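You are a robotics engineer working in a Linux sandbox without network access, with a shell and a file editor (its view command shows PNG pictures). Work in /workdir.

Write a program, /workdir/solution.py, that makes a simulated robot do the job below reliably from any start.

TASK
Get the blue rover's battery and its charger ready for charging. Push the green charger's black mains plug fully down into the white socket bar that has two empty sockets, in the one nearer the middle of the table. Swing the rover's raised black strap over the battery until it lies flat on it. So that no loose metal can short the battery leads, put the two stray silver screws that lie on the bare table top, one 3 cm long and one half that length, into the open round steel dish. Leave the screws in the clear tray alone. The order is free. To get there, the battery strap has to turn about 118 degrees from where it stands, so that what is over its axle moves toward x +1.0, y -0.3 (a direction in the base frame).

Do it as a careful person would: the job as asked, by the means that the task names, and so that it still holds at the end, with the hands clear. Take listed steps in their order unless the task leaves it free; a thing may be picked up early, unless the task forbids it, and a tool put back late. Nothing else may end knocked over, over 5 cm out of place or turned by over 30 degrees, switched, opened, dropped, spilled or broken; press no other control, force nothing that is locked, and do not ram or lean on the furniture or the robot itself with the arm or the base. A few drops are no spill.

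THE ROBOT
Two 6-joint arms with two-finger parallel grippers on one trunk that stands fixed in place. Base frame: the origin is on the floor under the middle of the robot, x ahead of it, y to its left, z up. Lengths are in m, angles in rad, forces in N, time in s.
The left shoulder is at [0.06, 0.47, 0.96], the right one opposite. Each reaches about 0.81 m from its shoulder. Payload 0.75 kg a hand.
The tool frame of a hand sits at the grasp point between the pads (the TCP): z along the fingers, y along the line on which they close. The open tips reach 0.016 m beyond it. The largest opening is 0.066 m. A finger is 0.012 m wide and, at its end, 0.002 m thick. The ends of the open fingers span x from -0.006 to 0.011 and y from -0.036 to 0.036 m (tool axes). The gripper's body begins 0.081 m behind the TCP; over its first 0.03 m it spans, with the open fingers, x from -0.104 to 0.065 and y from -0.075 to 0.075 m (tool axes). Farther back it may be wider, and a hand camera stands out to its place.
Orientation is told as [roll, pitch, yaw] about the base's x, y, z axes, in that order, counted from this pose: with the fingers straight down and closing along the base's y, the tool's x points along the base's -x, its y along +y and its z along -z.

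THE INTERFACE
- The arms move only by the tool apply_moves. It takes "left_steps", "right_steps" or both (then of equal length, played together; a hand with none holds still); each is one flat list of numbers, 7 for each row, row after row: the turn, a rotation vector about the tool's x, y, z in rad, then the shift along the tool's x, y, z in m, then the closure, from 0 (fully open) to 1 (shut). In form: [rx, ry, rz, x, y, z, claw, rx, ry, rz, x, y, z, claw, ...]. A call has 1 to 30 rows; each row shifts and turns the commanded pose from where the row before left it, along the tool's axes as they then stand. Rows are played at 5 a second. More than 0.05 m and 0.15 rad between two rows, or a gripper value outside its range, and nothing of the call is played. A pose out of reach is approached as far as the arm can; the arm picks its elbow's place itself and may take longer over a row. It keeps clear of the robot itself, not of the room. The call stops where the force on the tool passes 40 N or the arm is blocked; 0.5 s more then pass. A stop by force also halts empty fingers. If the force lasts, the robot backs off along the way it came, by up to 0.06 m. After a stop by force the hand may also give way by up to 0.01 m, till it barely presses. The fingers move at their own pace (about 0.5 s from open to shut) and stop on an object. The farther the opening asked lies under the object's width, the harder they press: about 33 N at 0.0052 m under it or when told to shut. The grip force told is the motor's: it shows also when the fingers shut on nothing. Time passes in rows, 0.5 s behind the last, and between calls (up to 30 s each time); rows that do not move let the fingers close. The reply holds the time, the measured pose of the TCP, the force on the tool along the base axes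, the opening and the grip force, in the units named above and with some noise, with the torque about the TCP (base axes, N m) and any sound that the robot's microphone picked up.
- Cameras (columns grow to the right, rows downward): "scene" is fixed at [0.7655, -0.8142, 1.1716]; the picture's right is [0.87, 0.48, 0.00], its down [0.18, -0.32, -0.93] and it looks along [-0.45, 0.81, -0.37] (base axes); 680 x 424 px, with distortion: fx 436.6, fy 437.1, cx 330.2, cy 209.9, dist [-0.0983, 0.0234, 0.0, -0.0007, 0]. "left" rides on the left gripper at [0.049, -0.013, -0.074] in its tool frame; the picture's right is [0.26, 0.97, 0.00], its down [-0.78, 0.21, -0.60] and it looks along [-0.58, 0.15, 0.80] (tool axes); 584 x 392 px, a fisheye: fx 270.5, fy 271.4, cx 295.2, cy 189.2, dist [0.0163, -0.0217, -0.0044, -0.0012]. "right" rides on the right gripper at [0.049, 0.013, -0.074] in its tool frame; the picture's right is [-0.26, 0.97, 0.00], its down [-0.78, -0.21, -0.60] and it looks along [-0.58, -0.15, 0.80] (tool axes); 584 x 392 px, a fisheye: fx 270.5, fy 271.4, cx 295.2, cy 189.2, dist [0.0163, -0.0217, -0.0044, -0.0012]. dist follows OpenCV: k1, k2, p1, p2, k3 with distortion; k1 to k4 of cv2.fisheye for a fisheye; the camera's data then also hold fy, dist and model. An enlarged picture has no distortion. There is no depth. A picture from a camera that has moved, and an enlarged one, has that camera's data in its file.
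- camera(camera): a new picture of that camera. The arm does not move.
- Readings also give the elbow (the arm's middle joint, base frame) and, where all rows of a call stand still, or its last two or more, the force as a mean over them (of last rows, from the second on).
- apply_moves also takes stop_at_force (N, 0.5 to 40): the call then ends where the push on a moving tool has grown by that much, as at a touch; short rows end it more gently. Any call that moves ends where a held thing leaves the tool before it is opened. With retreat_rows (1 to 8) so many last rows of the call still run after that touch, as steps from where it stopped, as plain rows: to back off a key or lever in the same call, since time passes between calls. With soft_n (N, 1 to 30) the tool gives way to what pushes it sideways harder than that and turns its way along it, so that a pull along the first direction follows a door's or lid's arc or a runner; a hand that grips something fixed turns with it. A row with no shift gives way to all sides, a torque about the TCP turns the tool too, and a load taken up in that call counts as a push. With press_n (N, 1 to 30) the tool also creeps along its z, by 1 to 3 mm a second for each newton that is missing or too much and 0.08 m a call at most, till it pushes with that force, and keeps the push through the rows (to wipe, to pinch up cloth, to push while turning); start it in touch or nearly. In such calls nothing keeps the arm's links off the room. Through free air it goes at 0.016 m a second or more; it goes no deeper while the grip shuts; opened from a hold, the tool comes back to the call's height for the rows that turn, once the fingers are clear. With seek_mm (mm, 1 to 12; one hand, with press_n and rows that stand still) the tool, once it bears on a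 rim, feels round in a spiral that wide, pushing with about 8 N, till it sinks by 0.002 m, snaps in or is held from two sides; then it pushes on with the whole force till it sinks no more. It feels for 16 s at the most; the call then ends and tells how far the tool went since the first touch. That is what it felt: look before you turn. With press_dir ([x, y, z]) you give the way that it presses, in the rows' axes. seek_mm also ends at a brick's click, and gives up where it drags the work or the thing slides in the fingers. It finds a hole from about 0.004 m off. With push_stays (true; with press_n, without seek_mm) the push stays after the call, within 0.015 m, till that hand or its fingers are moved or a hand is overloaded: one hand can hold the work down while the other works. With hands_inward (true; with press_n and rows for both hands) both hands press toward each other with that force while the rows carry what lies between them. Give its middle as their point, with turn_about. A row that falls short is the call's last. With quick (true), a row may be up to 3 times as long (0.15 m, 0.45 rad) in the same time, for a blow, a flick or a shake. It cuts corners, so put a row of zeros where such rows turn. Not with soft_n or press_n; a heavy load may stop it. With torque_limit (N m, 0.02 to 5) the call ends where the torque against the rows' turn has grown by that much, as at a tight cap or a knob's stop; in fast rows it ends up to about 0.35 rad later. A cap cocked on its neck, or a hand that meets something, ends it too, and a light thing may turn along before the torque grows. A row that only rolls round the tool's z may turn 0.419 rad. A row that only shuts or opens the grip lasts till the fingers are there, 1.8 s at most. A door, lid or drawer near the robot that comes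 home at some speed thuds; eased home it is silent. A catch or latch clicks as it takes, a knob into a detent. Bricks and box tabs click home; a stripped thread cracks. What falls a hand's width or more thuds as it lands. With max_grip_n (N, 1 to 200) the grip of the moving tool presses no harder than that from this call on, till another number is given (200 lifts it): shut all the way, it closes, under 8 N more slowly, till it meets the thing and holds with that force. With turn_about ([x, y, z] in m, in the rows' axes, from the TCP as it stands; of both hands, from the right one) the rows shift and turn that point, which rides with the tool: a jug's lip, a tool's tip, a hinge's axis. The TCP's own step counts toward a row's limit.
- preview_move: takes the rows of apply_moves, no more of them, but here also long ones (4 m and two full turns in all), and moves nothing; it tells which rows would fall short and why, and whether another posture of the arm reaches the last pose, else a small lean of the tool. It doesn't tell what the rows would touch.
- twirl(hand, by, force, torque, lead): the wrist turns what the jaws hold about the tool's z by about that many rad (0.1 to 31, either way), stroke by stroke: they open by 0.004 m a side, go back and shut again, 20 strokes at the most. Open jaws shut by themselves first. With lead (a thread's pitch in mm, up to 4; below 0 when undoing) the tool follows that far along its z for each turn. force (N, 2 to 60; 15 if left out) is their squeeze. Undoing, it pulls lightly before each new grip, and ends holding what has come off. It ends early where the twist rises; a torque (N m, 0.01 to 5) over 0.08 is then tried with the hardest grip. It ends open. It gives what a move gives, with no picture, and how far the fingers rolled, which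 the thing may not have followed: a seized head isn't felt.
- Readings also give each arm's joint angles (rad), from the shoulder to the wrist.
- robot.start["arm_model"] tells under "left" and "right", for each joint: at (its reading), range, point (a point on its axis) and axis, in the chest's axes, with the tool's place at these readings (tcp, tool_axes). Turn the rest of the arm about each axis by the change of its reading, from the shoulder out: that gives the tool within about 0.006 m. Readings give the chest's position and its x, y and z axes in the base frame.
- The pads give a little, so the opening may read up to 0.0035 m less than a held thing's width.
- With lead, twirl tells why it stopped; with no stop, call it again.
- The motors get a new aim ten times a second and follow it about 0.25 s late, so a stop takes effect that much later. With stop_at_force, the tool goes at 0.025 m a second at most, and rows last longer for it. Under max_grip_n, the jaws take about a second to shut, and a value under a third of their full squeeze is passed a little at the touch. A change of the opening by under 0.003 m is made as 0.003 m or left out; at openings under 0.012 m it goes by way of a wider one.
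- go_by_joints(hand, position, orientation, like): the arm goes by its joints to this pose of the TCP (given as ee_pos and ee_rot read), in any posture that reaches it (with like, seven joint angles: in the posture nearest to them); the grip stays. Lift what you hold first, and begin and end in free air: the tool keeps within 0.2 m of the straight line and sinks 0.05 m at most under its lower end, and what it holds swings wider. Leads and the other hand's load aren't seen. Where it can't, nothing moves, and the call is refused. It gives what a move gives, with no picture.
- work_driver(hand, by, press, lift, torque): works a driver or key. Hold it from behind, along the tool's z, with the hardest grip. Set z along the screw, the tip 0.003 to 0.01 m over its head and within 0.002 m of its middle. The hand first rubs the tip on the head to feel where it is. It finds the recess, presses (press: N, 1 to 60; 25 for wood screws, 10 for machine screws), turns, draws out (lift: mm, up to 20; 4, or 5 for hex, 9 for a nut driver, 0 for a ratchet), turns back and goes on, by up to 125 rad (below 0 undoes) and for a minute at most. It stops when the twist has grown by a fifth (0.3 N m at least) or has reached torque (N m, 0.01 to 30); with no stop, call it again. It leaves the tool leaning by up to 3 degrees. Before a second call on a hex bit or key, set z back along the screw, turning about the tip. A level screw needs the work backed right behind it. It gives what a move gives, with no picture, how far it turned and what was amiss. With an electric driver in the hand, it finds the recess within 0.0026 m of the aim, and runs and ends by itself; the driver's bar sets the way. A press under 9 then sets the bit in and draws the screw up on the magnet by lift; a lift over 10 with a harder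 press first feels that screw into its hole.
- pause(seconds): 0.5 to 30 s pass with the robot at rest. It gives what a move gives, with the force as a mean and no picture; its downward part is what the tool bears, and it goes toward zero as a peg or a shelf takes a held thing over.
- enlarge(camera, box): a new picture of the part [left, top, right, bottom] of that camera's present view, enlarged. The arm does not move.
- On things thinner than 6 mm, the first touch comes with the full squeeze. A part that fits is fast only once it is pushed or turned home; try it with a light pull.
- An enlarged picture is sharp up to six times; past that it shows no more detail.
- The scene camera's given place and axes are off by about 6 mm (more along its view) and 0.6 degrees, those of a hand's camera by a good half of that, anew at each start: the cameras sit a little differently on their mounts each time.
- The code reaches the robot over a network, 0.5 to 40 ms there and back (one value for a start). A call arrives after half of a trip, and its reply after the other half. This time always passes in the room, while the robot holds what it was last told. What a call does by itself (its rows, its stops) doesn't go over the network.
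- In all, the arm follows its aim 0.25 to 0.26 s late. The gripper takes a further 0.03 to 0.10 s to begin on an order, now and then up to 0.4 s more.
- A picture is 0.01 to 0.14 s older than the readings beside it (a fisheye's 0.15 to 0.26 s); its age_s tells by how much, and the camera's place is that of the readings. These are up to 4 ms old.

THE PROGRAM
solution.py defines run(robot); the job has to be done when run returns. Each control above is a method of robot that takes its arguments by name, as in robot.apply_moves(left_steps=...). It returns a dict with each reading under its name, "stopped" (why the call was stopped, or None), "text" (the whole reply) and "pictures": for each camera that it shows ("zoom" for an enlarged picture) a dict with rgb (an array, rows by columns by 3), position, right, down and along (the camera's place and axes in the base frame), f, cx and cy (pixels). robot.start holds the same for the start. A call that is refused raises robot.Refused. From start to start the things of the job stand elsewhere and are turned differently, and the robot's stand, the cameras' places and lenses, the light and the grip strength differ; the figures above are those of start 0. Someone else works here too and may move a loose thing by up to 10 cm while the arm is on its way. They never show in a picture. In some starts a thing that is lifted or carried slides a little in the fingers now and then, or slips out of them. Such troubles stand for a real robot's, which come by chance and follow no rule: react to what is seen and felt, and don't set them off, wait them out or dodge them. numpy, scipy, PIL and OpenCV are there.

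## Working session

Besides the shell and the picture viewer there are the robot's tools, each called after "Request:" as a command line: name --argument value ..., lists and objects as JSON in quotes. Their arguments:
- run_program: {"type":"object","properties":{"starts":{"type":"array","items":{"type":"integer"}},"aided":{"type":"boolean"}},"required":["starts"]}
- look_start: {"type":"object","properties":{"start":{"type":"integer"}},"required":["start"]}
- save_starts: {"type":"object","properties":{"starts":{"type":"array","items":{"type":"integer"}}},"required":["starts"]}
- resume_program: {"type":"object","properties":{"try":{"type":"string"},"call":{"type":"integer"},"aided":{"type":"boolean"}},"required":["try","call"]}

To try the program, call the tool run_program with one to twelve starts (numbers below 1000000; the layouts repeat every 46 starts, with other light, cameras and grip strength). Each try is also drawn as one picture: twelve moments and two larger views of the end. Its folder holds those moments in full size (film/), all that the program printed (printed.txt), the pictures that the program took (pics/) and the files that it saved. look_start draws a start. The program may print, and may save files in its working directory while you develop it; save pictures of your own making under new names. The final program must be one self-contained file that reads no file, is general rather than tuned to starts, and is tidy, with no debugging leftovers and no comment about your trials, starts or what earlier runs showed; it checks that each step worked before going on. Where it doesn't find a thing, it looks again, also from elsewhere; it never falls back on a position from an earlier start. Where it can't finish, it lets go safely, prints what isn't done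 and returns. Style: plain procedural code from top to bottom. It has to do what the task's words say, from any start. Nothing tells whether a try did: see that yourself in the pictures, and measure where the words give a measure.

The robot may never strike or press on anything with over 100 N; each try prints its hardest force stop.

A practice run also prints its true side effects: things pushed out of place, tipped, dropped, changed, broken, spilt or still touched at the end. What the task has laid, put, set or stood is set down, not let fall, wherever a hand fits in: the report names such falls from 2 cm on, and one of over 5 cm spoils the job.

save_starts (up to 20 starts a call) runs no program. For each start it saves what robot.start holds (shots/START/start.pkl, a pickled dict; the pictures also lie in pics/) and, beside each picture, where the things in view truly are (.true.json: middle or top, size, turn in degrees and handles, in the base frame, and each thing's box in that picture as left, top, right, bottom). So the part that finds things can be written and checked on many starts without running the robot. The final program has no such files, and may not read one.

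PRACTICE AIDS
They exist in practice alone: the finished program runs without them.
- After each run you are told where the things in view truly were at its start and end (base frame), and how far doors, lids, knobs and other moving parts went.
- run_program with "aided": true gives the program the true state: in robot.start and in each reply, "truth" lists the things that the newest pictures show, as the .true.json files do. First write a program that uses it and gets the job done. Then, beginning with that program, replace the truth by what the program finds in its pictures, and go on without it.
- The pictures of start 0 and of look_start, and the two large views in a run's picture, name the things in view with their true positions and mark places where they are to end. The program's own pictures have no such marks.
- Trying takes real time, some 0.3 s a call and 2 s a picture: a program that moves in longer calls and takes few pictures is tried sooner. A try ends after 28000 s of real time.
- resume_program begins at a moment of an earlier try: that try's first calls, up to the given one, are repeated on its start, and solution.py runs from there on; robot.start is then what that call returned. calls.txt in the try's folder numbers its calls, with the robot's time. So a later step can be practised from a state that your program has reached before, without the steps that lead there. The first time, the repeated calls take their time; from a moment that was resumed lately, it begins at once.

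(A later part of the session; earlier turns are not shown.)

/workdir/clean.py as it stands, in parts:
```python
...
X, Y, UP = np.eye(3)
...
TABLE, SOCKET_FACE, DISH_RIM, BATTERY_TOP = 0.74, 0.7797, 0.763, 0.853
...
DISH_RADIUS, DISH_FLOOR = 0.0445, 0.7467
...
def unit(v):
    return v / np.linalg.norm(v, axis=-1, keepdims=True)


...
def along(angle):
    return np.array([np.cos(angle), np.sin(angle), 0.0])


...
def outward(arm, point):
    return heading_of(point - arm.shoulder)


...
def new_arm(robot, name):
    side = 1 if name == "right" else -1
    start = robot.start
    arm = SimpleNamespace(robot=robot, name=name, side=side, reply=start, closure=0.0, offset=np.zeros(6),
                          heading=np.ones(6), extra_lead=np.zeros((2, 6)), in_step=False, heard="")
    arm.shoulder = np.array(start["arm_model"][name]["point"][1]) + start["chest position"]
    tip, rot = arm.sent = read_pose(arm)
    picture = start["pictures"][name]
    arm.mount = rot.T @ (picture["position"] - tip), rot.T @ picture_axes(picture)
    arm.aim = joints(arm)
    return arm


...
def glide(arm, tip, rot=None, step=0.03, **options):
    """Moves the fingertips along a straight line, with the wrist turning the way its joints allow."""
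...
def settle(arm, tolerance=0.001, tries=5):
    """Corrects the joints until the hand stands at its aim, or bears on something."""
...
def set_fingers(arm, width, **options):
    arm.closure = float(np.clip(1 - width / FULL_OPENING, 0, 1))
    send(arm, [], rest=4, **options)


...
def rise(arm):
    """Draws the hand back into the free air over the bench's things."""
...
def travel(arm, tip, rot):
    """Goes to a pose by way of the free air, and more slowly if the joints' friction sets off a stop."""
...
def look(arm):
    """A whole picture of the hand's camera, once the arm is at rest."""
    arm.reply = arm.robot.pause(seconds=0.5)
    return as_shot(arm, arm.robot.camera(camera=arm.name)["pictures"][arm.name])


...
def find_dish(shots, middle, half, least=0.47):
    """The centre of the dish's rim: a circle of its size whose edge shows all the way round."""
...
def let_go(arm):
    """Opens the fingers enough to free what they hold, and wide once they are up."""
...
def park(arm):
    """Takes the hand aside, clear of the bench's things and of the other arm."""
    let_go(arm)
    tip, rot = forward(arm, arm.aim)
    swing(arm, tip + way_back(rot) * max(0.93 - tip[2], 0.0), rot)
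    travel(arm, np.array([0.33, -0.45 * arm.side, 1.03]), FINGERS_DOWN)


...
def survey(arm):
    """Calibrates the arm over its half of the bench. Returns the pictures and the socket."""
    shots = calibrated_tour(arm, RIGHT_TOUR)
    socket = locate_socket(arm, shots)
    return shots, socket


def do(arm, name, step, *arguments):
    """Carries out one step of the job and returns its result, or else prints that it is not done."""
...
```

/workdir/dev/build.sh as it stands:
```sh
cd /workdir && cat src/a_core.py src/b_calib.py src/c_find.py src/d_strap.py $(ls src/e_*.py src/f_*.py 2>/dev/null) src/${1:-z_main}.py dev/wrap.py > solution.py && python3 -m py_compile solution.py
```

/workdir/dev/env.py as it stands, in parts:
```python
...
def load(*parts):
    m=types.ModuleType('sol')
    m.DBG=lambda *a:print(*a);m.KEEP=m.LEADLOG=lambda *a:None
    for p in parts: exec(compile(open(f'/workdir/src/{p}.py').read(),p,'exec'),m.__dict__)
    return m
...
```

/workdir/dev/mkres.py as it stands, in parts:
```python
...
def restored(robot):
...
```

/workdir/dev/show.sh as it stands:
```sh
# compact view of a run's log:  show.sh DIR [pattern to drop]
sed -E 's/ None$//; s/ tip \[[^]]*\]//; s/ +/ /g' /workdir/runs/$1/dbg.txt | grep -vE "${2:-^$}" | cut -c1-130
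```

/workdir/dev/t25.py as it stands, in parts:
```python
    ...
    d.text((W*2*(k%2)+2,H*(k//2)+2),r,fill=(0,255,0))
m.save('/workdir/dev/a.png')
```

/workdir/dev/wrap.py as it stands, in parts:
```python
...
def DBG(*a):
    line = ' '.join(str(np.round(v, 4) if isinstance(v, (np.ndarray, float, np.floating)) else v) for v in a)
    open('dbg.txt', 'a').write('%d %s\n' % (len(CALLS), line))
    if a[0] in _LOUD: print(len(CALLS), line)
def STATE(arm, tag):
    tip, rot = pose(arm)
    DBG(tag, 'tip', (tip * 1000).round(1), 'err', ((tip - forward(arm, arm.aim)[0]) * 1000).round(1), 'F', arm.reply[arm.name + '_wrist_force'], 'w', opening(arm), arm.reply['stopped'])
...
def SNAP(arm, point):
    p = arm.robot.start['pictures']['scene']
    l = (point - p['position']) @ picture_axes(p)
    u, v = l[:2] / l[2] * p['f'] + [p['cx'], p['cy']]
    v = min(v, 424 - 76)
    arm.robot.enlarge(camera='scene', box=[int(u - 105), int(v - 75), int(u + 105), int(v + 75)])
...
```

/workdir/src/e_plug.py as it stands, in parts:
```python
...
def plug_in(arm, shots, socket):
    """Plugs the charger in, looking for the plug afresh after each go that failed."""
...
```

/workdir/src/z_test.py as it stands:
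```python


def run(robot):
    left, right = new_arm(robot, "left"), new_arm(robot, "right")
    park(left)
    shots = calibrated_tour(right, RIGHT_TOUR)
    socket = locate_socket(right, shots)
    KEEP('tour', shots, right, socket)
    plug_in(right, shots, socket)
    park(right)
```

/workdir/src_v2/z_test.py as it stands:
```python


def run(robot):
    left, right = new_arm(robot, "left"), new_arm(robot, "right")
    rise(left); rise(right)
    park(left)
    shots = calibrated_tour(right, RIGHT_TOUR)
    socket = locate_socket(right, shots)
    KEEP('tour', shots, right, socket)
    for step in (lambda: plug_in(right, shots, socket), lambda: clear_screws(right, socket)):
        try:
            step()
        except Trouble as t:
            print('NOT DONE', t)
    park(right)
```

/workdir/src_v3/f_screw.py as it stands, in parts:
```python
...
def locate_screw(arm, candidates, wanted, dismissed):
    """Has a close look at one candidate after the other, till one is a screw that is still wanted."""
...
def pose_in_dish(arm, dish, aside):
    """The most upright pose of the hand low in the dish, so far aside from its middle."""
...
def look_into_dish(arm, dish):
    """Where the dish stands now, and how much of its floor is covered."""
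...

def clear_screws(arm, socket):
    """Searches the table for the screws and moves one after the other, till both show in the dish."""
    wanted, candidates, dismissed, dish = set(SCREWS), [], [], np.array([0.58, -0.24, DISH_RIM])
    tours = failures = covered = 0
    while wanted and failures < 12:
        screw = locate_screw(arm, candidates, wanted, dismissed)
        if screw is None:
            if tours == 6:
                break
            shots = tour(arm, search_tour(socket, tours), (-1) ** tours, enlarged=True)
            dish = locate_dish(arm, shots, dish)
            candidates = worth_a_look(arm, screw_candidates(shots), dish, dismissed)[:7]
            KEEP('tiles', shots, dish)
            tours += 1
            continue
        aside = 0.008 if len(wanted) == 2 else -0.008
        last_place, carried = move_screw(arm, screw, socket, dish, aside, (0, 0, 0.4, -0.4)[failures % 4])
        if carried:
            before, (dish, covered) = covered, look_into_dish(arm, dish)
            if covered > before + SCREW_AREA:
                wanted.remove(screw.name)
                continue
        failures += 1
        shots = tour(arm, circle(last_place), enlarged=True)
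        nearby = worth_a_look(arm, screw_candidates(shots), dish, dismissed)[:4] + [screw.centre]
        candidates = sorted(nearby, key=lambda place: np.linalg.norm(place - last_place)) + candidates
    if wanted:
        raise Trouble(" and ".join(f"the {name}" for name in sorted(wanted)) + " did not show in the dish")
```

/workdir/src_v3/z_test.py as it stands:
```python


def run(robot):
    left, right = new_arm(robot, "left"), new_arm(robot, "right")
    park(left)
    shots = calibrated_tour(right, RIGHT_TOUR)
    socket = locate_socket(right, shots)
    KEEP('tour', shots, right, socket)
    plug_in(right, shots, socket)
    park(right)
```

```bash
cd /workdir; cat > dev/near.py <<'E'
"""near.py RUN x y first last: crops round a table point from the run's zooms."""
import json,glob,sys,numpy as np,cv2
d=sys.argv[1];p=np.array([float(v) for v in sys.argv[2:4]]+[0.742]);a,b=map(int,sys.argv[4:6])
tiles=[]
for f in sorted(glob.glob(f'runs/{d}/pics/*_zoom.json'),key=lambda f:int(f.split('/')[-1].split('_')[0])):
    n=int(f.split('/')[-1].split('_')[0])
    if not a<=n<=b: continue
    c=json.load(open(f));im=cv2.imread(f[:-5]+'.png')
    l=np.array([c['right'],c['down'],c['along']])@(p-np.array(c['position']))
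    u,v=l[:2]/l[2]*c['f']+[c['cx'],c['cy']]
    if 0.2*im.shape[1]<u<0.8*im.shape[1] and 0.2*im.shape[0]<v<0.8*im.shape[0]:
        r=0.06*c['f']/l[2];s=115/r
        t=cv2.warpAffine(im,np.float32([[s,0,115-u*s],[0,s,115-v*s]]),(230,230),flags=cv2.INTER_AREA)
        cv2.putText(t,'%d f%d'%(n,c['f']),(2,12),0,0.45,(0,255,0));tiles.append(t)
print(len(tiles))
tiles=tiles[:24]
while len(tiles)%6: tiles.append(tiles[0]*0)
cv2.imwrite('dev/a.png',np.vstack([np.hstack(tiles[i:i+6]) for i in range(0,len(tiles),6)]))
E
python3 dev/near.py 044_start56 0.625 -0.167 280 1100
```

```text
21
```

View /workdir/dev/a.png

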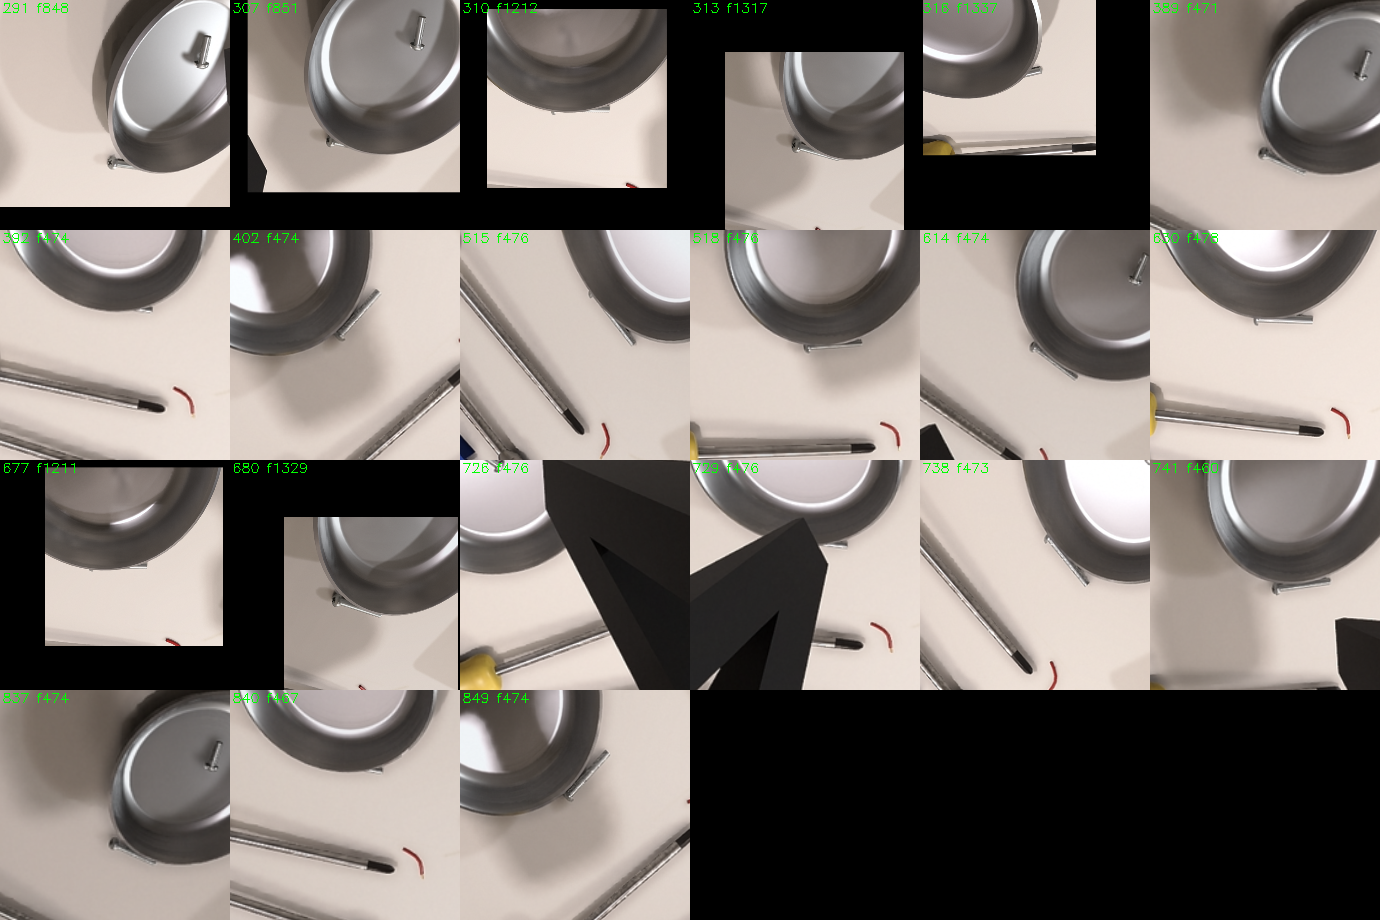

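```bash
cd /workdir; python3 - <<'E'
p='src/f_screw.py';s=open(p).read()
s=s.replace('''def clear_screws(arm, socket):
''','''def at_rim(dish, places):
    """Those of the places where the dish's rim hides a screw or keeps the fingers off it."""
    return [place for place in places if DISH_RADIUS - 0.004 < np.linalg.norm((place - dish)[:2]) < 0.066]


def slide_dish(arm, dish, cramped):
    """Draws the dish a little away from a place, with the fingertips inside its wall. Tells where it then stands."""
    way = unit((dish - cramped) * [1, 1, 0])
    start, end, out = (pose_in_dish(arm, dish + way * length, 0.0) for length in (0, 0.058, 0.027))
    travel(arm, start[0] + UP * 0.028, start[1])
    set_fingers(arm, 0.002)
    settle(arm, 0.002)
    if find_dish([look(arm)], dish, 0.006, least=0.35) is not None and glide(arm, *start, step=0.005):
        STATE(arm, 'slide from')
        glide(arm, *end, step=0.004, free=False)
        STATE(arm, 'slid to')
        SNAP(arm, dish)
        glide(arm, *out, step=0.008, free=False)
    let_go(arm)
    return look_into_dish(arm, dish + way * 0.027)[0]


def clear_screws(arm, socket):
''')
s=s.replace('''    tours = failures = covered = 0
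    while wanted and failures < 12:
        screw = locate_screw(arm, candidates, wanted, dismissed)
        if screw is None:
''','''    tours, failures, covered, slid = 0, 0, 0, False
    while wanted and failures < 12:
        screw = locate_screw(arm, candidates, wanted, dismissed)
        cramped = at_rim(dish, dismissed if screw is None else [screw.centre])
        if not slid and (tours >= 2 if screw is None else cramped):
            cramped.append(dish + along(outward(arm, dish)) * 0.055)
            DBG('cramped', np.array(cramped), dish)
            dish, slid = slide_dish(arm, dish, cramped[0]), True
            candidates = cramped[:1] + candidates
            continue
        if screw is None:
''')
open(p,'w').write(s)
p='src/z_test.py'
open(p,'w').write('''

def run(robot):
    left, right = new_arm(robot, "left"), new_arm(robot, "right")
    park(left)
    shots, socket = survey(right)
    plug_in(right, shots, socket)
    clear_screws(right, socket)
    park(right)
''')
E
sh dev/build.sh && echo ok
```

```text
ok
```

Request:
run_program --starts '[56]' --aided true

```text
start 56: the program ran to its end; ended at 648 s after 406 calls; force stops 0; side effects: none; picture: runs/045_start56/film.png
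truly, at the start (base frame, m): battery charger plug middle [0.492, -0.203, 0.761], turned -101.0 degrees; socket middle [0.352, -0.31, 0.768], turned 90.0 degrees; battery strap middle [0.472, 0.259, 0.88], turned to 120.0 degrees (shut -3.0, open 170.0); long screw middle [0.625, -0.167, 0.742], turned 100.0 degrees; steel parts dish middle [0.59, -0.25, 0.752], turned 90.0 degrees; short screw middle [0.52, -0.281, 0.742], turned -124.0 degrees; start button middle [0.407, -0.038, 0.788], slid to -0.0 (shut 0.0, open 0.002); balance wire middle [0.45, 0.121, 0.798]; balance wire middle [0.453, 0.119, 0.799]; balance board middle [0.34, 0.055, 0.744], turned 90.0 degrees; balance wire middle [0.456, 0.118, 0.798]; balance board lead middle [0.344, 0.011, 0.746]; balance wire middle [0.458, 0.118, 0.798]; charger mode switch middle [0.407, -0.08, 0.789], slid to 0.0 (shut 0.0, open 0.01); motor nut middle [0.417, 0.236, 0.827], turned 75.0 degrees; charge current dial middle [0.408, -0.121, 0.793], turned to 0.0 degrees (shut 0.0, open 180.0)
truly, at the end (base frame, m): battery charger plug middle [0.352, -0.31, 0.781], turned 90.0 degrees; socket middle [0.352, -0.31, 0.768], turned 90.0 degrees; battery strap middle [0.519, 0.246, 0.852], turned to -0.4 degrees (shut -3.0, open 170.0); long screw middle [0.606, -0.32, 0.749], turned 15.0 degrees; steel parts dish middle [0.602, -0.311, 0.752], turned 82.0 degrees; short screw middle [0.601, -0.304, 0.749], turned -167.0 degrees; slotted wall panel middle [0.408, 0.331, 0.849], turned 76.0 degrees; motor nut middle [0.427, 0.263, 0.827], turned 76.0 degrees; motor nut middle [0.418, 0.234, 0.827], turned 76.0 degrees; motor nut middle [0.443, 0.226, 0.827], turned 76.0 degrees; drive wheel middle [0.394, 0.255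, 0.778], turned to 0.0 degrees (shut 0.0, open 360.0); rover battery middle [0.518, 0.266, 0.839], turned 76.0 degrees; battery charger cord middle [0.416, -0.242, 0.775]; rover chassis middle [0.56, 0.397, 0.805], turned 76.0 degrees; organiser lid middle [0.525, 0.623, 0.818], turned to 91.0 degrees (shut 0.0, open 92.0); controller module middle [0.594, 0.338, 0.849], turned 76.0 degrees
truly, parts that move: battery strap turns from -3 (shut) to 170 (open) degrees: 120 at the start, -0.4 to 120 on the way, -0.4 at the end; start button slides from 0 (shut) to 2 (open) mm: -0 at the start, -0 to -0 on the way, -0 at the end; charger mode switch slides from 0 (shut) to 10 (open) mm: 0 at the start, 0 to 0 on the way, 0 at the end; charge current dial turns from 0 (shut) to 180 (open) degrees: 0 at the start, 0 to 0 on the way, 0 at the end; drive wheel turns from 0 (shut) to 360 (open) degrees: 0 at the start, 0 to 0 on the way, 0 at the end; organiser lid turns from 0 (shut) to 92 (open) degrees: 91 at the start, 91 to 91 on the way, 91 at the end; main switch slides from 0 (shut) to 10 (open) mm: 0 at the start, 0 to 0 on the way, 0 at the end; kitchen scale tare button slides from 0 (shut) to 2 (open) mm: -0 at the start, -0 to -0 on the way, -0 at the end
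123 TROUBLE it slipped from the fingers
170 TROUBLE it slipped from the fingers
```

```bash
cd /workdir; cat dev/mkres.py src/z_res.py dev/body.py; sed -n 255,300p runs/044_start56/calls.txt | tr '\n' ';'; sh dev/show.sh 045_start56 'touch|over screw|true' | sed -n 5,40p
```

```text
"""mkres.py TRY body.py : builds solution.py that restores the right arm's calibration of that try"""
import sys,pickle,numpy as np,os
start,log,truth,kept,lead=pickle.load(open(f'/workdir/runs/{sys.argv[1]}/calls.pkl','rb'))
_,_,shots,arm,socket=[k for k in kept if k[0]=='tour'][0]
r=lambda a:'np.array(%r)'%np.array(a).tolist()
src=open('/workdir/src/z_main.py').read().split('def run(')[0]+f'''
def restored(robot):
    start = robot.start
    arm = SimpleNamespace(robot=robot, name="right", side=1, reply=start, closure=0.0, offset={r(arm.offset)},
                          heading=np.ones(6), extra_lead={r(arm.extra_lead)}, in_step=False, heard="")
    arm.shoulder = {r(arm.shoulder)}
    arm.mount = {r(arm.mount[0])}, {r(arm.mount[1])}
    arm.sent = read_pose(arm)
    arm.aim = joints(arm)
    arm.closure = 1.0 if start["right_gripper_force"] > 5 else max(1 - opening(arm) / FULL_OPENING, 0.0)
    pictures = start.setdefault("pictures", {{}})
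    for name in ("right", "scene"):
        pictures[name] = robot.camera(camera=name)["pictures"][name]
    return arm, SimpleNamespace(centre={r(socket.centre)}, row={r(socket.row)})
'''+open(sys.argv[2]).read()
open('/workdir/src/z_res.py','w').write(src)
os.system('sh /workdir/dev/build.sh z_res')


# ---------------------------------------------------------------- the job

def survey(arm):
    """Calibrates the arm over its half of the bench. Returns the pictures and the socket."""
    shots = calibrated_tour(arm, RIGHT_TOUR)
    socket = locate_socket(arm, shots)
    KEEP('tour', shots, arm, socket)
    return shots, socket


def do(arm, name, step, *arguments):
    """Carries out one step of the job and returns its result, or else prints that it is not done."""
    try:
        return step(arm, *arguments)
    except Exception as trouble:
        print(f"Not done: {name} ({trouble}).")
        return None



def restored(robot):
    start = robot.start
    arm = SimpleNamespace(robot=robot, name="right", side=1, reply=start, closure=0.0, offset=np.array([-3.05059579365397e-08, -0.004322958163826473, 0.006231149933533101, 0.024610721405615297, -0.013283147336749821, 0.013856215340470266]),
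                          heading=np.ones(6), extra_lead=np.array([[0.0006197559275578191, -0.009982770693284047, -0.008673007532424096, 0.0018791850973409266, 0.001683374450868191, 0.0029696524905706923], [-0.0005831711106052684, -0.013972058896161713, -0.007505749455662185, -0.000569079299218406, 0.002284854475344971, -0.002126740540278615]]), in_step=False, heard="")
    arm.shoulder = np.array([0.0601, -0.4699, 0.9601])
    arm.mount = np.array([0.04591210982539899, 0.015097502917300007, -0.08648588307356639]), np.array([[-0.2570831962431462, -0.7750027935990055, -0.577303126722128], [0.966388334820698, -0.20533636201294964, -0.15469507024390236], [0.00134778777519609, -0.5976685104211398, 0.8017421874387608]])
    arm.sent = read_pose(arm)
    arm.aim = joints(arm)
    arm.closure = 1.0 if start["right_gripper_force"] > 5 else max(1 - opening(arm) / FULL_OPENING, 0.0)
    pictures = start.setdefault("pictures", {})
    for name in ("right", "scene"):
        pictures[name] = robot.camera(camera=name)["pictures"][name]
    return arm, SimpleNamespace(centre=np.array([0.40231123973278526, -0.30566673616956846, 0.778719707662722]), row=np.array([-0.007787910278011564, 0.9999696737668619, 3.125997059959386e-07]))

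def run(robot):
    global swing
    arm, socket = restored(robot)
    real = swing
    def balky(*a):
        global swing
        swing = real
        return False
    dish = np.array([0.633, -0.203, 0.763])
    tip, rot = pose_in_dish(arm, dish, -0.008)
    for goal in ((tip + UP * 0.028, rot), (tip, rot), (tip + UP * 0.09, rot), (np.array([0.4, -0.3, 0.84]), FINGERS_DOWN), (tip + UP * 0.06, rot)):
        swing = balky
        DBG('result', hop(arm, *goal, 0.015), goal[0])
        STATE(arm, 'after')
    do(arm, "dish", put_in_dish, dish, -0.008)
    park(arm)

def run(robot):
    global swing
    arm, socket = restored(robot)
    real = swing
    def balky(*a):
        global swing
        swing = real
        return False
    dish = np.array([0.633, -0.203, 0.763])
    tip, rot = pose_in_dish(arm, dish, -0.008)
    for goal in ((tip + UP * 0.028, rot), (tip, rot), (tip + UP * 0.09, rot), (np.array([0.4, -0.3, 0.84]), FINGERS_DOWN), (tip + UP * 0.06, rot)):
        swing = balky
        DBG('result', hop(arm, *goal, 0.015), goal[0])
        STATE(arm, 'after')
    do(arm, "dish", put_in_dish, dish, -0.008)
    park(arm)
255 408.1 s pause;256 408.1 s enlarge;257 410.7 s apply_moves;258 411.7 s pause;259 411.7 s camera;260 414.1 s apply_moves;261 415.1 s pause;262 415.2 s camera;263 419.3 s apply_moves;264 420.3 s pause;265 420.4 s camera;266 423.3 s apply_moves;267 424.3 s pause;268 424.4 s enlarge;269 426.9 s apply_moves;270 427.9 s pause;271 428.0 s enlarge;272 430.7 s apply_moves;273 431.7 s pause;274 431.7 s enlarge;275 434.3 s apply_moves;276 435.3 s pause;277 435.3 s enlarge;278 439.8 s apply_moves;279 440.8 s pause;280 440.8 s enlarge;281 444.7 s apply_moves;282 445.7 s pause;283 445.8 s enlarge;284 448.3 s apply_moves;285 449.4 s pause;286 449.4 s enlarge;287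 454.1 s apply_moves;288 455.2 s pause;289 455.2 s enlarge;290 460.8 s apply_moves;291 461.8 s pause;292 461.8 s enlarge;293 464.6 s apply_moves;294 465.6 s pause;295 465.6 s enlarge;296 470.5 s apply_moves;297 471.5 s pause;298 471.6 s enlarge;299 476.9 s apply_moves;300 477.9 s pause;95 level right 0.0025
104 plug [ 0.502 -0.2235 0.7719] [-103.6 2.2 -0.8] 0.9833
104 grip 0.05 [ 0.0025 0. -0.004 ] [-0.0147 -0.0384 -0.9992] aside -0.0 0
104 plug grasp [ 0.5 0.74 1.39 0.05 1. -2.43] [0.45 0.28 2.16 0. 0.71 0.48]
114 refit [ 0.5 -0.7 -1.4] [-0.1 -0.2 -0.2] 1.0
116 at plug err [-0.4 0.3 -0.5] F [3.5, 0.9, 4.6] w 0.05
120 at plug err [ 0.5 -0.1 -0.2] F [18.5, 9.0, -6.5] w 0.05
121 gripped err [ 0.3 -0.1 0.1] F [16.5, 7.3, -1.3] w 0.0353
122 stop stopped in row 8 (right hand): the held thing left the tool; the commanded pose is now the measured one
123 TROUBLE it slipped from the fingers
153 plug [ 0.502 -0.2221 0.7719] [-102.7 2.9 -0.8] 0.9667
153 grip 0.05 [ 0.0025 0. -0.004 ] [-0.0147 -0.051 -0.9986] aside 0.0 0
153 plug grasp [ 0.49 0.74 1.39 0.06 0.99 -2.46] [ 0.45 0.27 2.16 -0. 0.71 0.48]
162 refit [ 0.4 -0.9 -1.1] [-0.1 -0.1 -0.5] 1.0
165 at plug err [ 0.4 -0.6 -0.1] F [0.5, 0.6, 4.7] w 0.05
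167 at plug err [ 0.4 -0.3 -0.1] F [4.1, 2.1, 6.1] w 0.05
168 gripped err [-0.8 -0.4 -0.7] F [-12.8, -7.6, 4.5] w 0.0353
169 stop stopped in row 8 (right hand): the held thing left the tool; the commanded pose is now the measured one
170 TROUBLE it slipped from the fingers
199 plug [ 0.5015 -0.2237 0.7718] [-104.1 0.2 -1.9] 0.9833
199 grip 0.05 [ 0.0025 0. -0.004 ] [-0.0329 -0.0028 -0.9995] aside 0.0 0
199 plug grasp [ 0.5 0.76 1.34 0.03 1.06 -2.41] [0.45 0.28 2.16 0. 0.71 0.49]
205 refit [ 0.4 -1.1 -1.5] [-0. 0.3 0. ] 1.0
208 at plug err [-0.1 -0.3 0.3] F [-18.2, -8.3, 2.6] w 0.0497
212 at plug err [ 0.6 0.5 -0.3] F [-3.8, -1.7, 3.7] w 0.0497
213 gripped err [ 0.9 -0.3 -0.2] F [-1.6, -1.1, 3.1] w 0.035
219 refit [-0.1 -0.5 0. ] [0.9 0. 0.3] 0.7
221 above err [-0.2 -0.3 -0.1] F [2.6, 3.9, 4.7] w 0.035
222 in 10.9 err [ 0.3 -0.5 1.9] F [0.9, 3.1, 10.4] w 0.035
223 push 3.2 err [1.7 0. 5.2] F [-0.9, 2.0, 19.0] w 0.035
224 push 2.8 err [2.3 0.3 6.3] F [-1.1, 1.2, 20.9] w 0.035
225 push 2.0 err [2.5 0.5 7. ] F [-1.8, 1.7, 22.2] w 0.035
226 push 1.8 err [2.8 0.7 8.3] F [-2.3, 0.3, 25.4] w 0.035
227 push -0.0 err [3.5 0.7 8. ] F [0.5, 2.6, 20.3] w 0.035
228 push -2.1 snap err [3.9 1. 7.4] F [0.0, 2.7, 20.5] w 0.035
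229 push -2.5 snap err [4.6 1.1 8.5] F [1.0, 3.3, 23.5] w 0.035
```

```bash
cd /workdir; cat > dev/mkbody.py <<'E'
import sys
s=open('/workdir/src/f_screw.py').read()
f=s[s.index('def clear_screws('):]
f=f.replace('    while wanted and failures < 12:','    '+sys.argv[1]+'\n    while wanted and failures < 12:')
open('/workdir/dev/body.py','w').write('\n'+f+'''

def run(robot):
    arm, socket = restored(robot)
    do(arm, "screws", clear_screws, socket)
    park(arm)
''')
E
grep -E 'screw|dish' runs/045_start56/dbg.txt | grep -v over | head -12 | cut -c1-120
python3 dev/mkbody.py 'wanted = {"long screw"}; tours = 1; dish, covered = look_into_dish(arm, np.array([0.585, -0.21, DISH_RIM]))' && python3 dev/mkres.py 045_start56 dev/body.py
```

```text
294 dish [ 0.598 -0.275  0.763] 0.8366
303 screw short screw [ 0.5274 -0.303   0.742 ] 54 0.6174 0.6281
308 screw short screw [ 0.5269 -0.303   0.742 ] 54 0.7175 0.7175
319    true short screw [0.52, -0.281, 0.742] -124.0 6
322    true short screw [0.52, -0.277, 0.743] -121.0 31
327 dish [ 0.602 -0.27   0.763] 0.1423
327 dish [ 0.605 -0.333  0.763] 0.6853
330 dish [ 0.604 -0.333  0.763] 0.604
331 in dish tip [ 605.  -326.5  756. ] err [-0.4 -1.9  0.3] F [1.1, 1.5, 3.8] w 0.0035 None
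341 dish [ 0.586 -0.261  0.763] 0.0777
350 dish [ 0.606 -0.336  0.763] 0.7836
365 screw long screw [ 0.6356 -0.1932  0.742 ] 276 0.6174 0.6439
```

Request:
resume_program --try "044_start56" --call 295 --aided true

```text
start 56: the program ran to its end; ended at 762 s after 188 calls; force stops 0; side effects: parts dish was pushed out of place; picture: runs/046_start56/film.png
truly, at the start (base frame, m): battery charger plug middle [0.492, -0.203, 0.761], turned -101.0 degrees; socket middle [0.352, -0.31, 0.768], turned 90.0 degrees; battery strap middle [0.472, 0.259, 0.88], turned to 120.0 degrees (shut -3.0, open 170.0); long screw middle [0.625, -0.167, 0.742], turned 100.0 degrees; steel parts dish middle [0.59, -0.25, 0.752], turned 90.0 degrees; short screw middle [0.52, -0.281, 0.742], turned -124.0 degrees; start button middle [0.407, -0.038, 0.788], slid to -0.0 (shut 0.0, open 0.002); balance wire middle [0.45, 0.121, 0.798]; balance wire middle [0.453, 0.119, 0.799]; balance board middle [0.34, 0.055, 0.744], turned 90.0 degrees; balance wire middle [0.456, 0.118, 0.798]; balance board lead middle [0.344, 0.011, 0.746]; balance wire middle [0.458, 0.118, 0.798]; charger mode switch middle [0.407, -0.08, 0.789], slid to 0.0 (shut 0.0, open 0.01); motor nut middle [0.417, 0.236, 0.827], turned 75.0 degrees; charge current dial middle [0.408, -0.121, 0.793], turned to 0.0 degrees (shut 0.0, open 180.0)
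truly, at the end (base frame, m): battery charger plug middle [0.352, -0.31, 0.781], turned 90.0 degrees; socket middle [0.352, -0.31, 0.768], turned 90.0 degrees; battery strap middle [0.519, 0.246, 0.852], turned to -0.4 degrees (shut -3.0, open 170.0); long screw middle [0.558, -0.201, 0.749], turned 27.0 degrees; steel parts dish middle [0.551, -0.197, 0.752], turned 93.0 degrees; short screw middle [0.54, -0.195, 0.749], turned -151.0 degrees; slotted wall panel middle [0.407, 0.332, 0.849], turned 76.0 degrees; drive wheel middle [0.394, 0.256, 0.778], turned to 0.0 degrees (shut 0.0, open 360.0); rover battery middle [0.517, 0.267, 0.839], turned 76.0 degrees; battery charger cord middle [0.417, -0.247, 0.775]; rover chassis middle [0.56, 0.397, 0.805], turned 76.0 degrees; organiser lid middle [0.525, 0.623, 0.818], turned to 91.0 degrees (shut 0.0, open 92.0); controller module middle [0.594, 0.338, 0.849], turned 76.0 degrees; timber stand middle [0.524, 0.281, 0.776], turned 76.0 degrees; kitchen scale middle [0.57, -0.455, 0.749], turned 90.0 degrees; charge current dial middle [0.415, -0.127, 0.793], turned to 0.0 degrees (shut 0.0, open 180.0)
truly, parts that move: battery strap turns from -3 (shut) to 170 (open) degrees: 120 at the start, -0.4 to 120 on the way, -0.4 at the end; start button slides from 0 (shut) to 2 (open) mm: -0 at the start, -0 to -0 on the way, -0 at the end; charger mode switch slides from 0 (shut) to 10 (open) mm: 0 at the start, 0 to 0 on the way, 0 at the end; charge current dial turns from 0 (shut) to 180 (open) degrees: 0 at the start, 0 to 0 on the way, 0 at the end; drive wheel turns from 0 (shut) to 360 (open) degrees: 0 at the start, 0 to 0 on the way, 0 at the end; drive wheel turns from 0 (shut) to 360 (open) degrees: 0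 at the start, 0 to 0 on the way, 0 at the end; drive wheel turns from 0 (shut) to 360 (open) degrees: 0 at the start, 0 to 0 on the way, 0 at the end; organiser lid turns from 0 (shut) to 92 (open) degrees: 91 at the start, 91 to 91 on the way, 91 at the end
```

```bash
cd /workdir; sh dev/show.sh 046_start56 'touch|over screw|true' | head -40; cat > dev/mkslide.py <<'E'
import sys,os
run,x,y,wx,wy,length=sys.argv[1],*map(float,sys.argv[2:7])
open('/workdir/dev/body.py','w').write(f'''
def run(robot):
    arm, socket = restored(robot)
    rise(arm)
    dish = look_into_dish(arm, np.array([{x}, {y}, DISH_RIM]))[0]
    way = unit(np.array([{wx}, {wy}, 0.0]))
    start, end, out = (pose_in_dish(arm, dish + way * length, 0.0) for length in (0, 0.031 + {length}, {length}))
    travel(arm, start[0] + UP * 0.028, start[1])
    set_fingers(arm, 0.002)
    settle(arm, 0.002)
    glide(arm, *start, step=0.005)
    glide(arm, *end, step=0.004, free=False)
    glide(arm, *out, step=0.008, free=False)
    park(arm)
''')
os.system(f'python3 /workdir/dev/mkres.py {run} /workdir/dev/body.py')
E
python3 dev/mkslide.py 038_start43 0.546 -0.19 0 -1 0.03
```

```text
9 dish [ 0.583 -0.209 0.763] 0.8097
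9 filled 96.5625
54 dish [ 0.584 -0.21 0.763] 0.7593
63 screw long screw [ 0.759 -0.414 0.742] 276 0.2411 0.1989
72 screw long screw [ 0.7496 -0.1622 0.742 ] 84 0.3296 0.3311
72 glints 0.0062 1.2964
81 screw short screw [0.491 0.0107 0.742 ] 330 0.3025 0.3194
90 screw long screw [ 0.7596 -0.4228 0.742 ] 270 0.1228 0.1187
99 screw short screw [ 0.471 -0.0025 0.742 ] 174 0.2927 0.3342
108 screw short screw [ 0.303 -0.5485 0.742 ] 270 0.2357 0.2669
117 screw short screw [ 0.686 -0.276 0.742] 84 0.3877 0.4325
117 cramped [[ 0.6333 -0.1856 0.763 ]] [ 0.584 -0.21 0.763]
122 dish [ 0.582 -0.21 0.763] 0.6838
123 slide from err [ 0.8 -0.9 0.5] F [-7.8, -3.4, 4.3] w 0.0024
124 slid to err [2.7 0.5 0.2] F [22.5, 11.6, -5.0] w 0.0024
134 dish [ 0.5608 -0.221 0.763 ] 0.8248
134 filled 115.875
143 screw long screw [ 0.6358 -0.1931 0.742 ] 282 0.6678 0.7195
143 glints 0.5916 0.0086
143 grasp skew -34 pitch -22 roll 0 over 0 [ 0.35 1.13 0.75 0.35 1.01 -0.98]
152 screw long screw [ 0.6348 -0.1926 0.742 ] 276 0.6287 0.6287
168 soft err [1.7 2.2 7.3] F [-26.4, -8.6, 10.2] w 0.0046
169 shut -0.0 err [2.9 2.6 7.3] F [10.4, 3.3, 9.5] w 0.0038
172 lifted err [-1.4 0.9 2.6] F [3.5, 1.8, -6.0] w 0.0038
175 dish [ 0.5598 -0.221 0.763 ] 0.6616
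176 in dish err [1.9 2.2 3.8] F [-4.7, -1.8, 4.0] w 0.0038
186 dish [ 0.5608 -0.221 0.763 ] 0.8202
186 filled 261.5
```

Request:
resume_program --try "038_start43" --call 312 --aided true

```text
start 43: the program ran to its end; ended at 494 s after 21 calls; force stops 4, the hardest at 45 N; side effects: none; picture: runs/047_start43/film.png
truly, at the start (base frame, m): battery charger plug middle [0.422, -0.369, 0.761], turned -168.0 degrees; socket middle [0.352, -0.31, 0.768], turned 90.0 degrees; battery strap middle [0.472, 0.259, 0.88], turned to 120.0 degrees (shut -3.0, open 170.0); long screw middle [0.602, -0.097, 0.742], turned -6.0 degrees; steel parts dish middle [0.559, -0.211, 0.752], turned -18.0 degrees; short screw middle [0.626, -0.319, 0.742], turned -5.0 degrees; balance wire middle [0.45, 0.121, 0.798]; balance wire middle [0.453, 0.119, 0.799]; balance wire middle [0.456, 0.118, 0.798]; balance wire middle [0.458, 0.118, 0.798]; battery power lead middle [0.484, 0.092, 0.799]; start button middle [0.407, -0.038, 0.788], slid to -0.0 (shut 0.0, open 0.002); battery return lead middle [0.495, 0.09, 0.796]; balance board middle [0.34, 0.055, 0.744], turned 90.0 degrees; balance board lead middle [0.344, 0.011, 0.746]; charger mode switch middle [0.407, -0.08, 0.789], slid to 0.0 (shut 0.0, open 0.01)
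truly, at the end (base frame, m): battery charger plug middle [0.352, -0.31, 0.781], turned 90.0 degrees; socket middle [0.352, -0.31, 0.768], turned 90.0 degrees; battery strap middle [0.519, 0.246, 0.852], turned to -0.4 degrees (shut -3.0, open 170.0); long screw middle [0.563, -0.245, 0.749], turned 27.0 degrees; steel parts dish middle [0.556, -0.239, 0.752], turned -19.0 degrees; short screw middle [0.55, -0.234, 0.749], turned 31.0 degrees; slotted wall panel middle [0.408, 0.332, 0.849], turned 76.0 degrees; rover battery middle [0.518, 0.267, 0.839], turned 76.0 degrees; drive wheel middle [0.394, 0.256, 0.778], turned to 0.0 degrees (shut 0.0, open 360.0); rover chassis middle [0.56, 0.397, 0.805], turned 76.0 degrees; organiser lid middle [0.525, 0.623, 0.818], turned to 91.0 degrees (shut 0.0, open 92.0); controller module middle [0.594, 0.338, 0.849], turned 76.0 degrees; battery charger cord middle [0.418, -0.256, 0.759]; timber stand middle [0.524, 0.281, 0.776], turned 76.0 degrees; kitchen scale middle [0.57, -0.455, 0.749], turned 90.0 degrees; terminal block middle [0.452, 0.652, 0.75], turned 33.0 degrees
truly, parts that move: battery strap turns from -3 (shut) to 170 (open) degrees: 120 at the start, -0.4 to 120 on the way, -0.4 at the end; start button slides from 0 (shut) to 2 (open) mm: -0 at the start, -0 to -0 on the way, -0 at the end; charger mode switch slides from 0 (shut) to 10 (open) mm: 0 at the start, 0 to 0 on the way, 0 at the end; drive wheel turns from 0 (shut) to 360 (open) degrees: 0 at the start, 0 to 0 on the way, 0 at the end; drive wheel turns from 0 (shut) to 360 (open) degrees: 0 at the start, 0 to 0 on the way, 0 at the end; drive wheel turns from 0 (shut) to 360 (open) degrees: 0 at the start, 0 to 0 on the way, 0 at the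 end; organiser lid turns from 0 (shut) to 92 (open) degrees: 91 at the start, 91 to 91 on the way, 91 at the end; drive wheel turns from 0 (shut) to 360 (open) degrees: 0 at the start, 0 to 0 on the way, 0 at the end
```

```bash
cd /workdir; cat > dev/body.py <<'E'

def run(robot):
    arm, socket = restored(robot)
    park(arm)
E
python3 dev/mkres.py 045_start56 dev/body.py
```

```text
(no output)
```

Request:
resume_program --try "044_start56" --call 295 --aided true

```text
start 56: the program ran to its end; ended at 473 s after 6 calls; force stops 0; side effects: none; picture: runs/048_start56/film.png
truly, at the start (base frame, m): battery charger plug middle [0.492, -0.203, 0.761], turned -101.0 degrees; socket middle [0.352, -0.31, 0.768], turned 90.0 degrees; battery strap middle [0.472, 0.259, 0.88], turned to 120.0 degrees (shut -3.0, open 170.0); long screw middle [0.625, -0.167, 0.742], turned 100.0 degrees; steel parts dish middle [0.59, -0.25, 0.752], turned 90.0 degrees; short screw middle [0.52, -0.281, 0.742], turned -124.0 degrees; start button middle [0.407, -0.038, 0.788], slid to -0.0 (shut 0.0, open 0.002); balance wire middle [0.45, 0.121, 0.798]; balance wire middle [0.453, 0.119, 0.799]; balance board middle [0.34, 0.055, 0.744], turned 90.0 degrees; balance wire middle [0.456, 0.118, 0.798]; balance board lead middle [0.344, 0.011, 0.746]; balance wire middle [0.458, 0.118, 0.798]; charger mode switch middle [0.407, -0.08, 0.789], slid to 0.0 (shut 0.0, open 0.01); motor nut middle [0.417, 0.236, 0.827], turned 75.0 degrees; charge current dial middle [0.408, -0.121, 0.793], turned to 0.0 degrees (shut 0.0, open 180.0)
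truly, at the end (base frame, m): battery charger plug middle [0.352, -0.31, 0.781], turned 90.0 degrees; socket middle [0.352, -0.31, 0.768], turned 90.0 degrees; battery strap middle [0.519, 0.246, 0.852], turned to -0.4 degrees (shut -3.0, open 170.0); long screw middle [0.625, -0.167, 0.742], turned 100.0 degrees; steel parts dish middle [0.574, -0.185, 0.752], turned 95.0 degrees; short screw middle [0.562, -0.183, 0.749], turned -150.0 degrees; slotted wall panel middle [0.407, 0.332, 0.849], turned 76.0 degrees; drive wheel middle [0.394, 0.256, 0.778], turned to 0.0 degrees (shut 0.0, open 360.0); battery charger cord middle [0.417, -0.247, 0.775]; rover battery middle [0.517, 0.267, 0.839], turned 76.0 degrees; rover chassis middle [0.56, 0.397, 0.805], turned 76.0 degrees; organiser lid middle [0.525, 0.623, 0.818], turned to 91.0 degrees (shut 0.0, open 92.0); controller module middle [0.594, 0.338, 0.849], turned 76.0 degrees; terminal block middle [0.462, 0.619, 0.75], turned 1.0 degrees; timber stand middle [0.524, 0.281, 0.776], turned 76.0 degrees; kitchen scale middle [0.57, -0.455, 0.749], turned 90.0 degrees
truly, parts that move: battery strap turns from -3 (shut) to 170 (open) degrees: 120 at the start, -0.4 to 120 on the way, -0.4 at the end; start button slides from 0 (shut) to 2 (open) mm: -0 at the start, -0 to -0 on the way, -0 at the end; charger mode switch slides from 0 (shut) to 10 (open) mm: 0 at the start, 0 to 0 on the way, 0 at the end; charge current dial turns from 0 (shut) to 180 (open) degrees: 0 at the start, 0 to 0 on the way, 0 at the end; main switch slides from 0 (shut) to 10 (open) mm: 0 at the start, 0 to 0 on the way, 0 at the end; drive wheel turns from 0 (shut) to 360 (open) degrees: 0 at the start, 0 to 0 on the way, 0 at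 the end; organiser lid turns from 0 (shut) to 92 (open) degrees: 91 at the start, 91 to 91 on the way, 91 at the end
```

```bash
cd /workdir; python3 dev/mkslide.py 045_start56 0.584 -0.21 0.014 -0.065 0.066
```

```text
(no output)
```

Request:
resume_program --try "044_start56" --call 295 --aided true

```text
start 56: the program ran to its end; ended at 502 s after 21 calls; force stops 0; side effects: none; picture: runs/049_start56/film.png
truly, at the start (base frame, m): battery charger plug middle [0.492, -0.203, 0.761], turned -101.0 degrees; socket middle [0.352, -0.31, 0.768], turned 90.0 degrees; battery strap middle [0.472, 0.259, 0.88], turned to 120.0 degrees (shut -3.0, open 170.0); long screw middle [0.625, -0.167, 0.742], turned 100.0 degrees; steel parts dish middle [0.59, -0.25, 0.752], turned 90.0 degrees; short screw middle [0.52, -0.281, 0.742], turned -124.0 degrees; start button middle [0.407, -0.038, 0.788], slid to -0.0 (shut 0.0, open 0.002); balance wire middle [0.45, 0.121, 0.798]; balance wire middle [0.453, 0.119, 0.799]; balance board middle [0.34, 0.055, 0.744], turned 90.0 degrees; balance wire middle [0.456, 0.118, 0.798]; balance board lead middle [0.344, 0.011, 0.746]; balance wire middle [0.458, 0.118, 0.798]; charger mode switch middle [0.407, -0.08, 0.789], slid to 0.0 (shut 0.0, open 0.01); motor nut middle [0.417, 0.236, 0.827], turned 75.0 degrees; charge current dial middle [0.408, -0.121, 0.793], turned to 0.0 degrees (shut 0.0, open 180.0)
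truly, at the end (base frame, m): battery charger plug middle [0.352, -0.31, 0.781], turned 90.0 degrees; socket middle [0.352, -0.31, 0.768], turned 90.0 degrees; battery strap middle [0.519, 0.246, 0.852], turned to -0.4 degrees (shut -3.0, open 170.0); long screw middle [0.625, -0.167, 0.742], turned 100.0 degrees; steel parts dish middle [0.586, -0.245, 0.752], turned 96.0 degrees; short screw middle [0.575, -0.244, 0.749], turned -147.0 degrees; slotted wall panel middle [0.407, 0.332, 0.849], turned 76.0 degrees; drive wheel middle [0.394, 0.256, 0.778], turned to 0.0 degrees (shut 0.0, open 360.0); rover battery middle [0.517, 0.267, 0.839], turned 76.0 degrees; battery charger cord middle [0.417, -0.247, 0.775]; rover chassis middle [0.56, 0.397, 0.805], turned 76.0 degrees; organiser lid middle [0.525, 0.623, 0.818], turned to 91.0 degrees (shut 0.0, open 92.0); controller module middle [0.594, 0.338, 0.849], turned 76.0 degrees; terminal block middle [0.462, 0.619, 0.75], turned 1.0 degrees; timber stand middle [0.524, 0.281, 0.776], turned 76.0 degrees; kitchen scale middle [0.57, -0.455, 0.749], turned 90.0 degrees
truly, parts that move: battery strap turns from -3 (shut) to 170 (open) degrees: 120 at the start, -0.4 to 120 on the way, -0.4 at the end; start button slides from 0 (shut) to 2 (open) mm: -0 at the start, -0 to -0 on the way, -0 at the end; charger mode switch slides from 0 (shut) to 10 (open) mm: 0 at the start, 0 to 0 on the way, 0 at the end; charge current dial turns from 0 (shut) to 180 (open) degrees: 0 at the start, 0 to 0 on the way, 0 at the end; main switch slides from 0 (shut) to 10 (open) mm: 0 at the start, 0 to 0 on the way, 0 at the end; kitchen scale tare button slides from 0 (shut) to 2 (open) mm: -0 at the start, -0 to -0 on the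 way, -0 at the end; drive wheel turns from 0 (shut) to 360 (open) degrees: 0 at the start, 0 to 0 on the way, 0 at the end; organiser lid turns from 0 (shut) to 92 (open) degrees: 91 at the start, 91 to 91 on the way, 91 at the end
```

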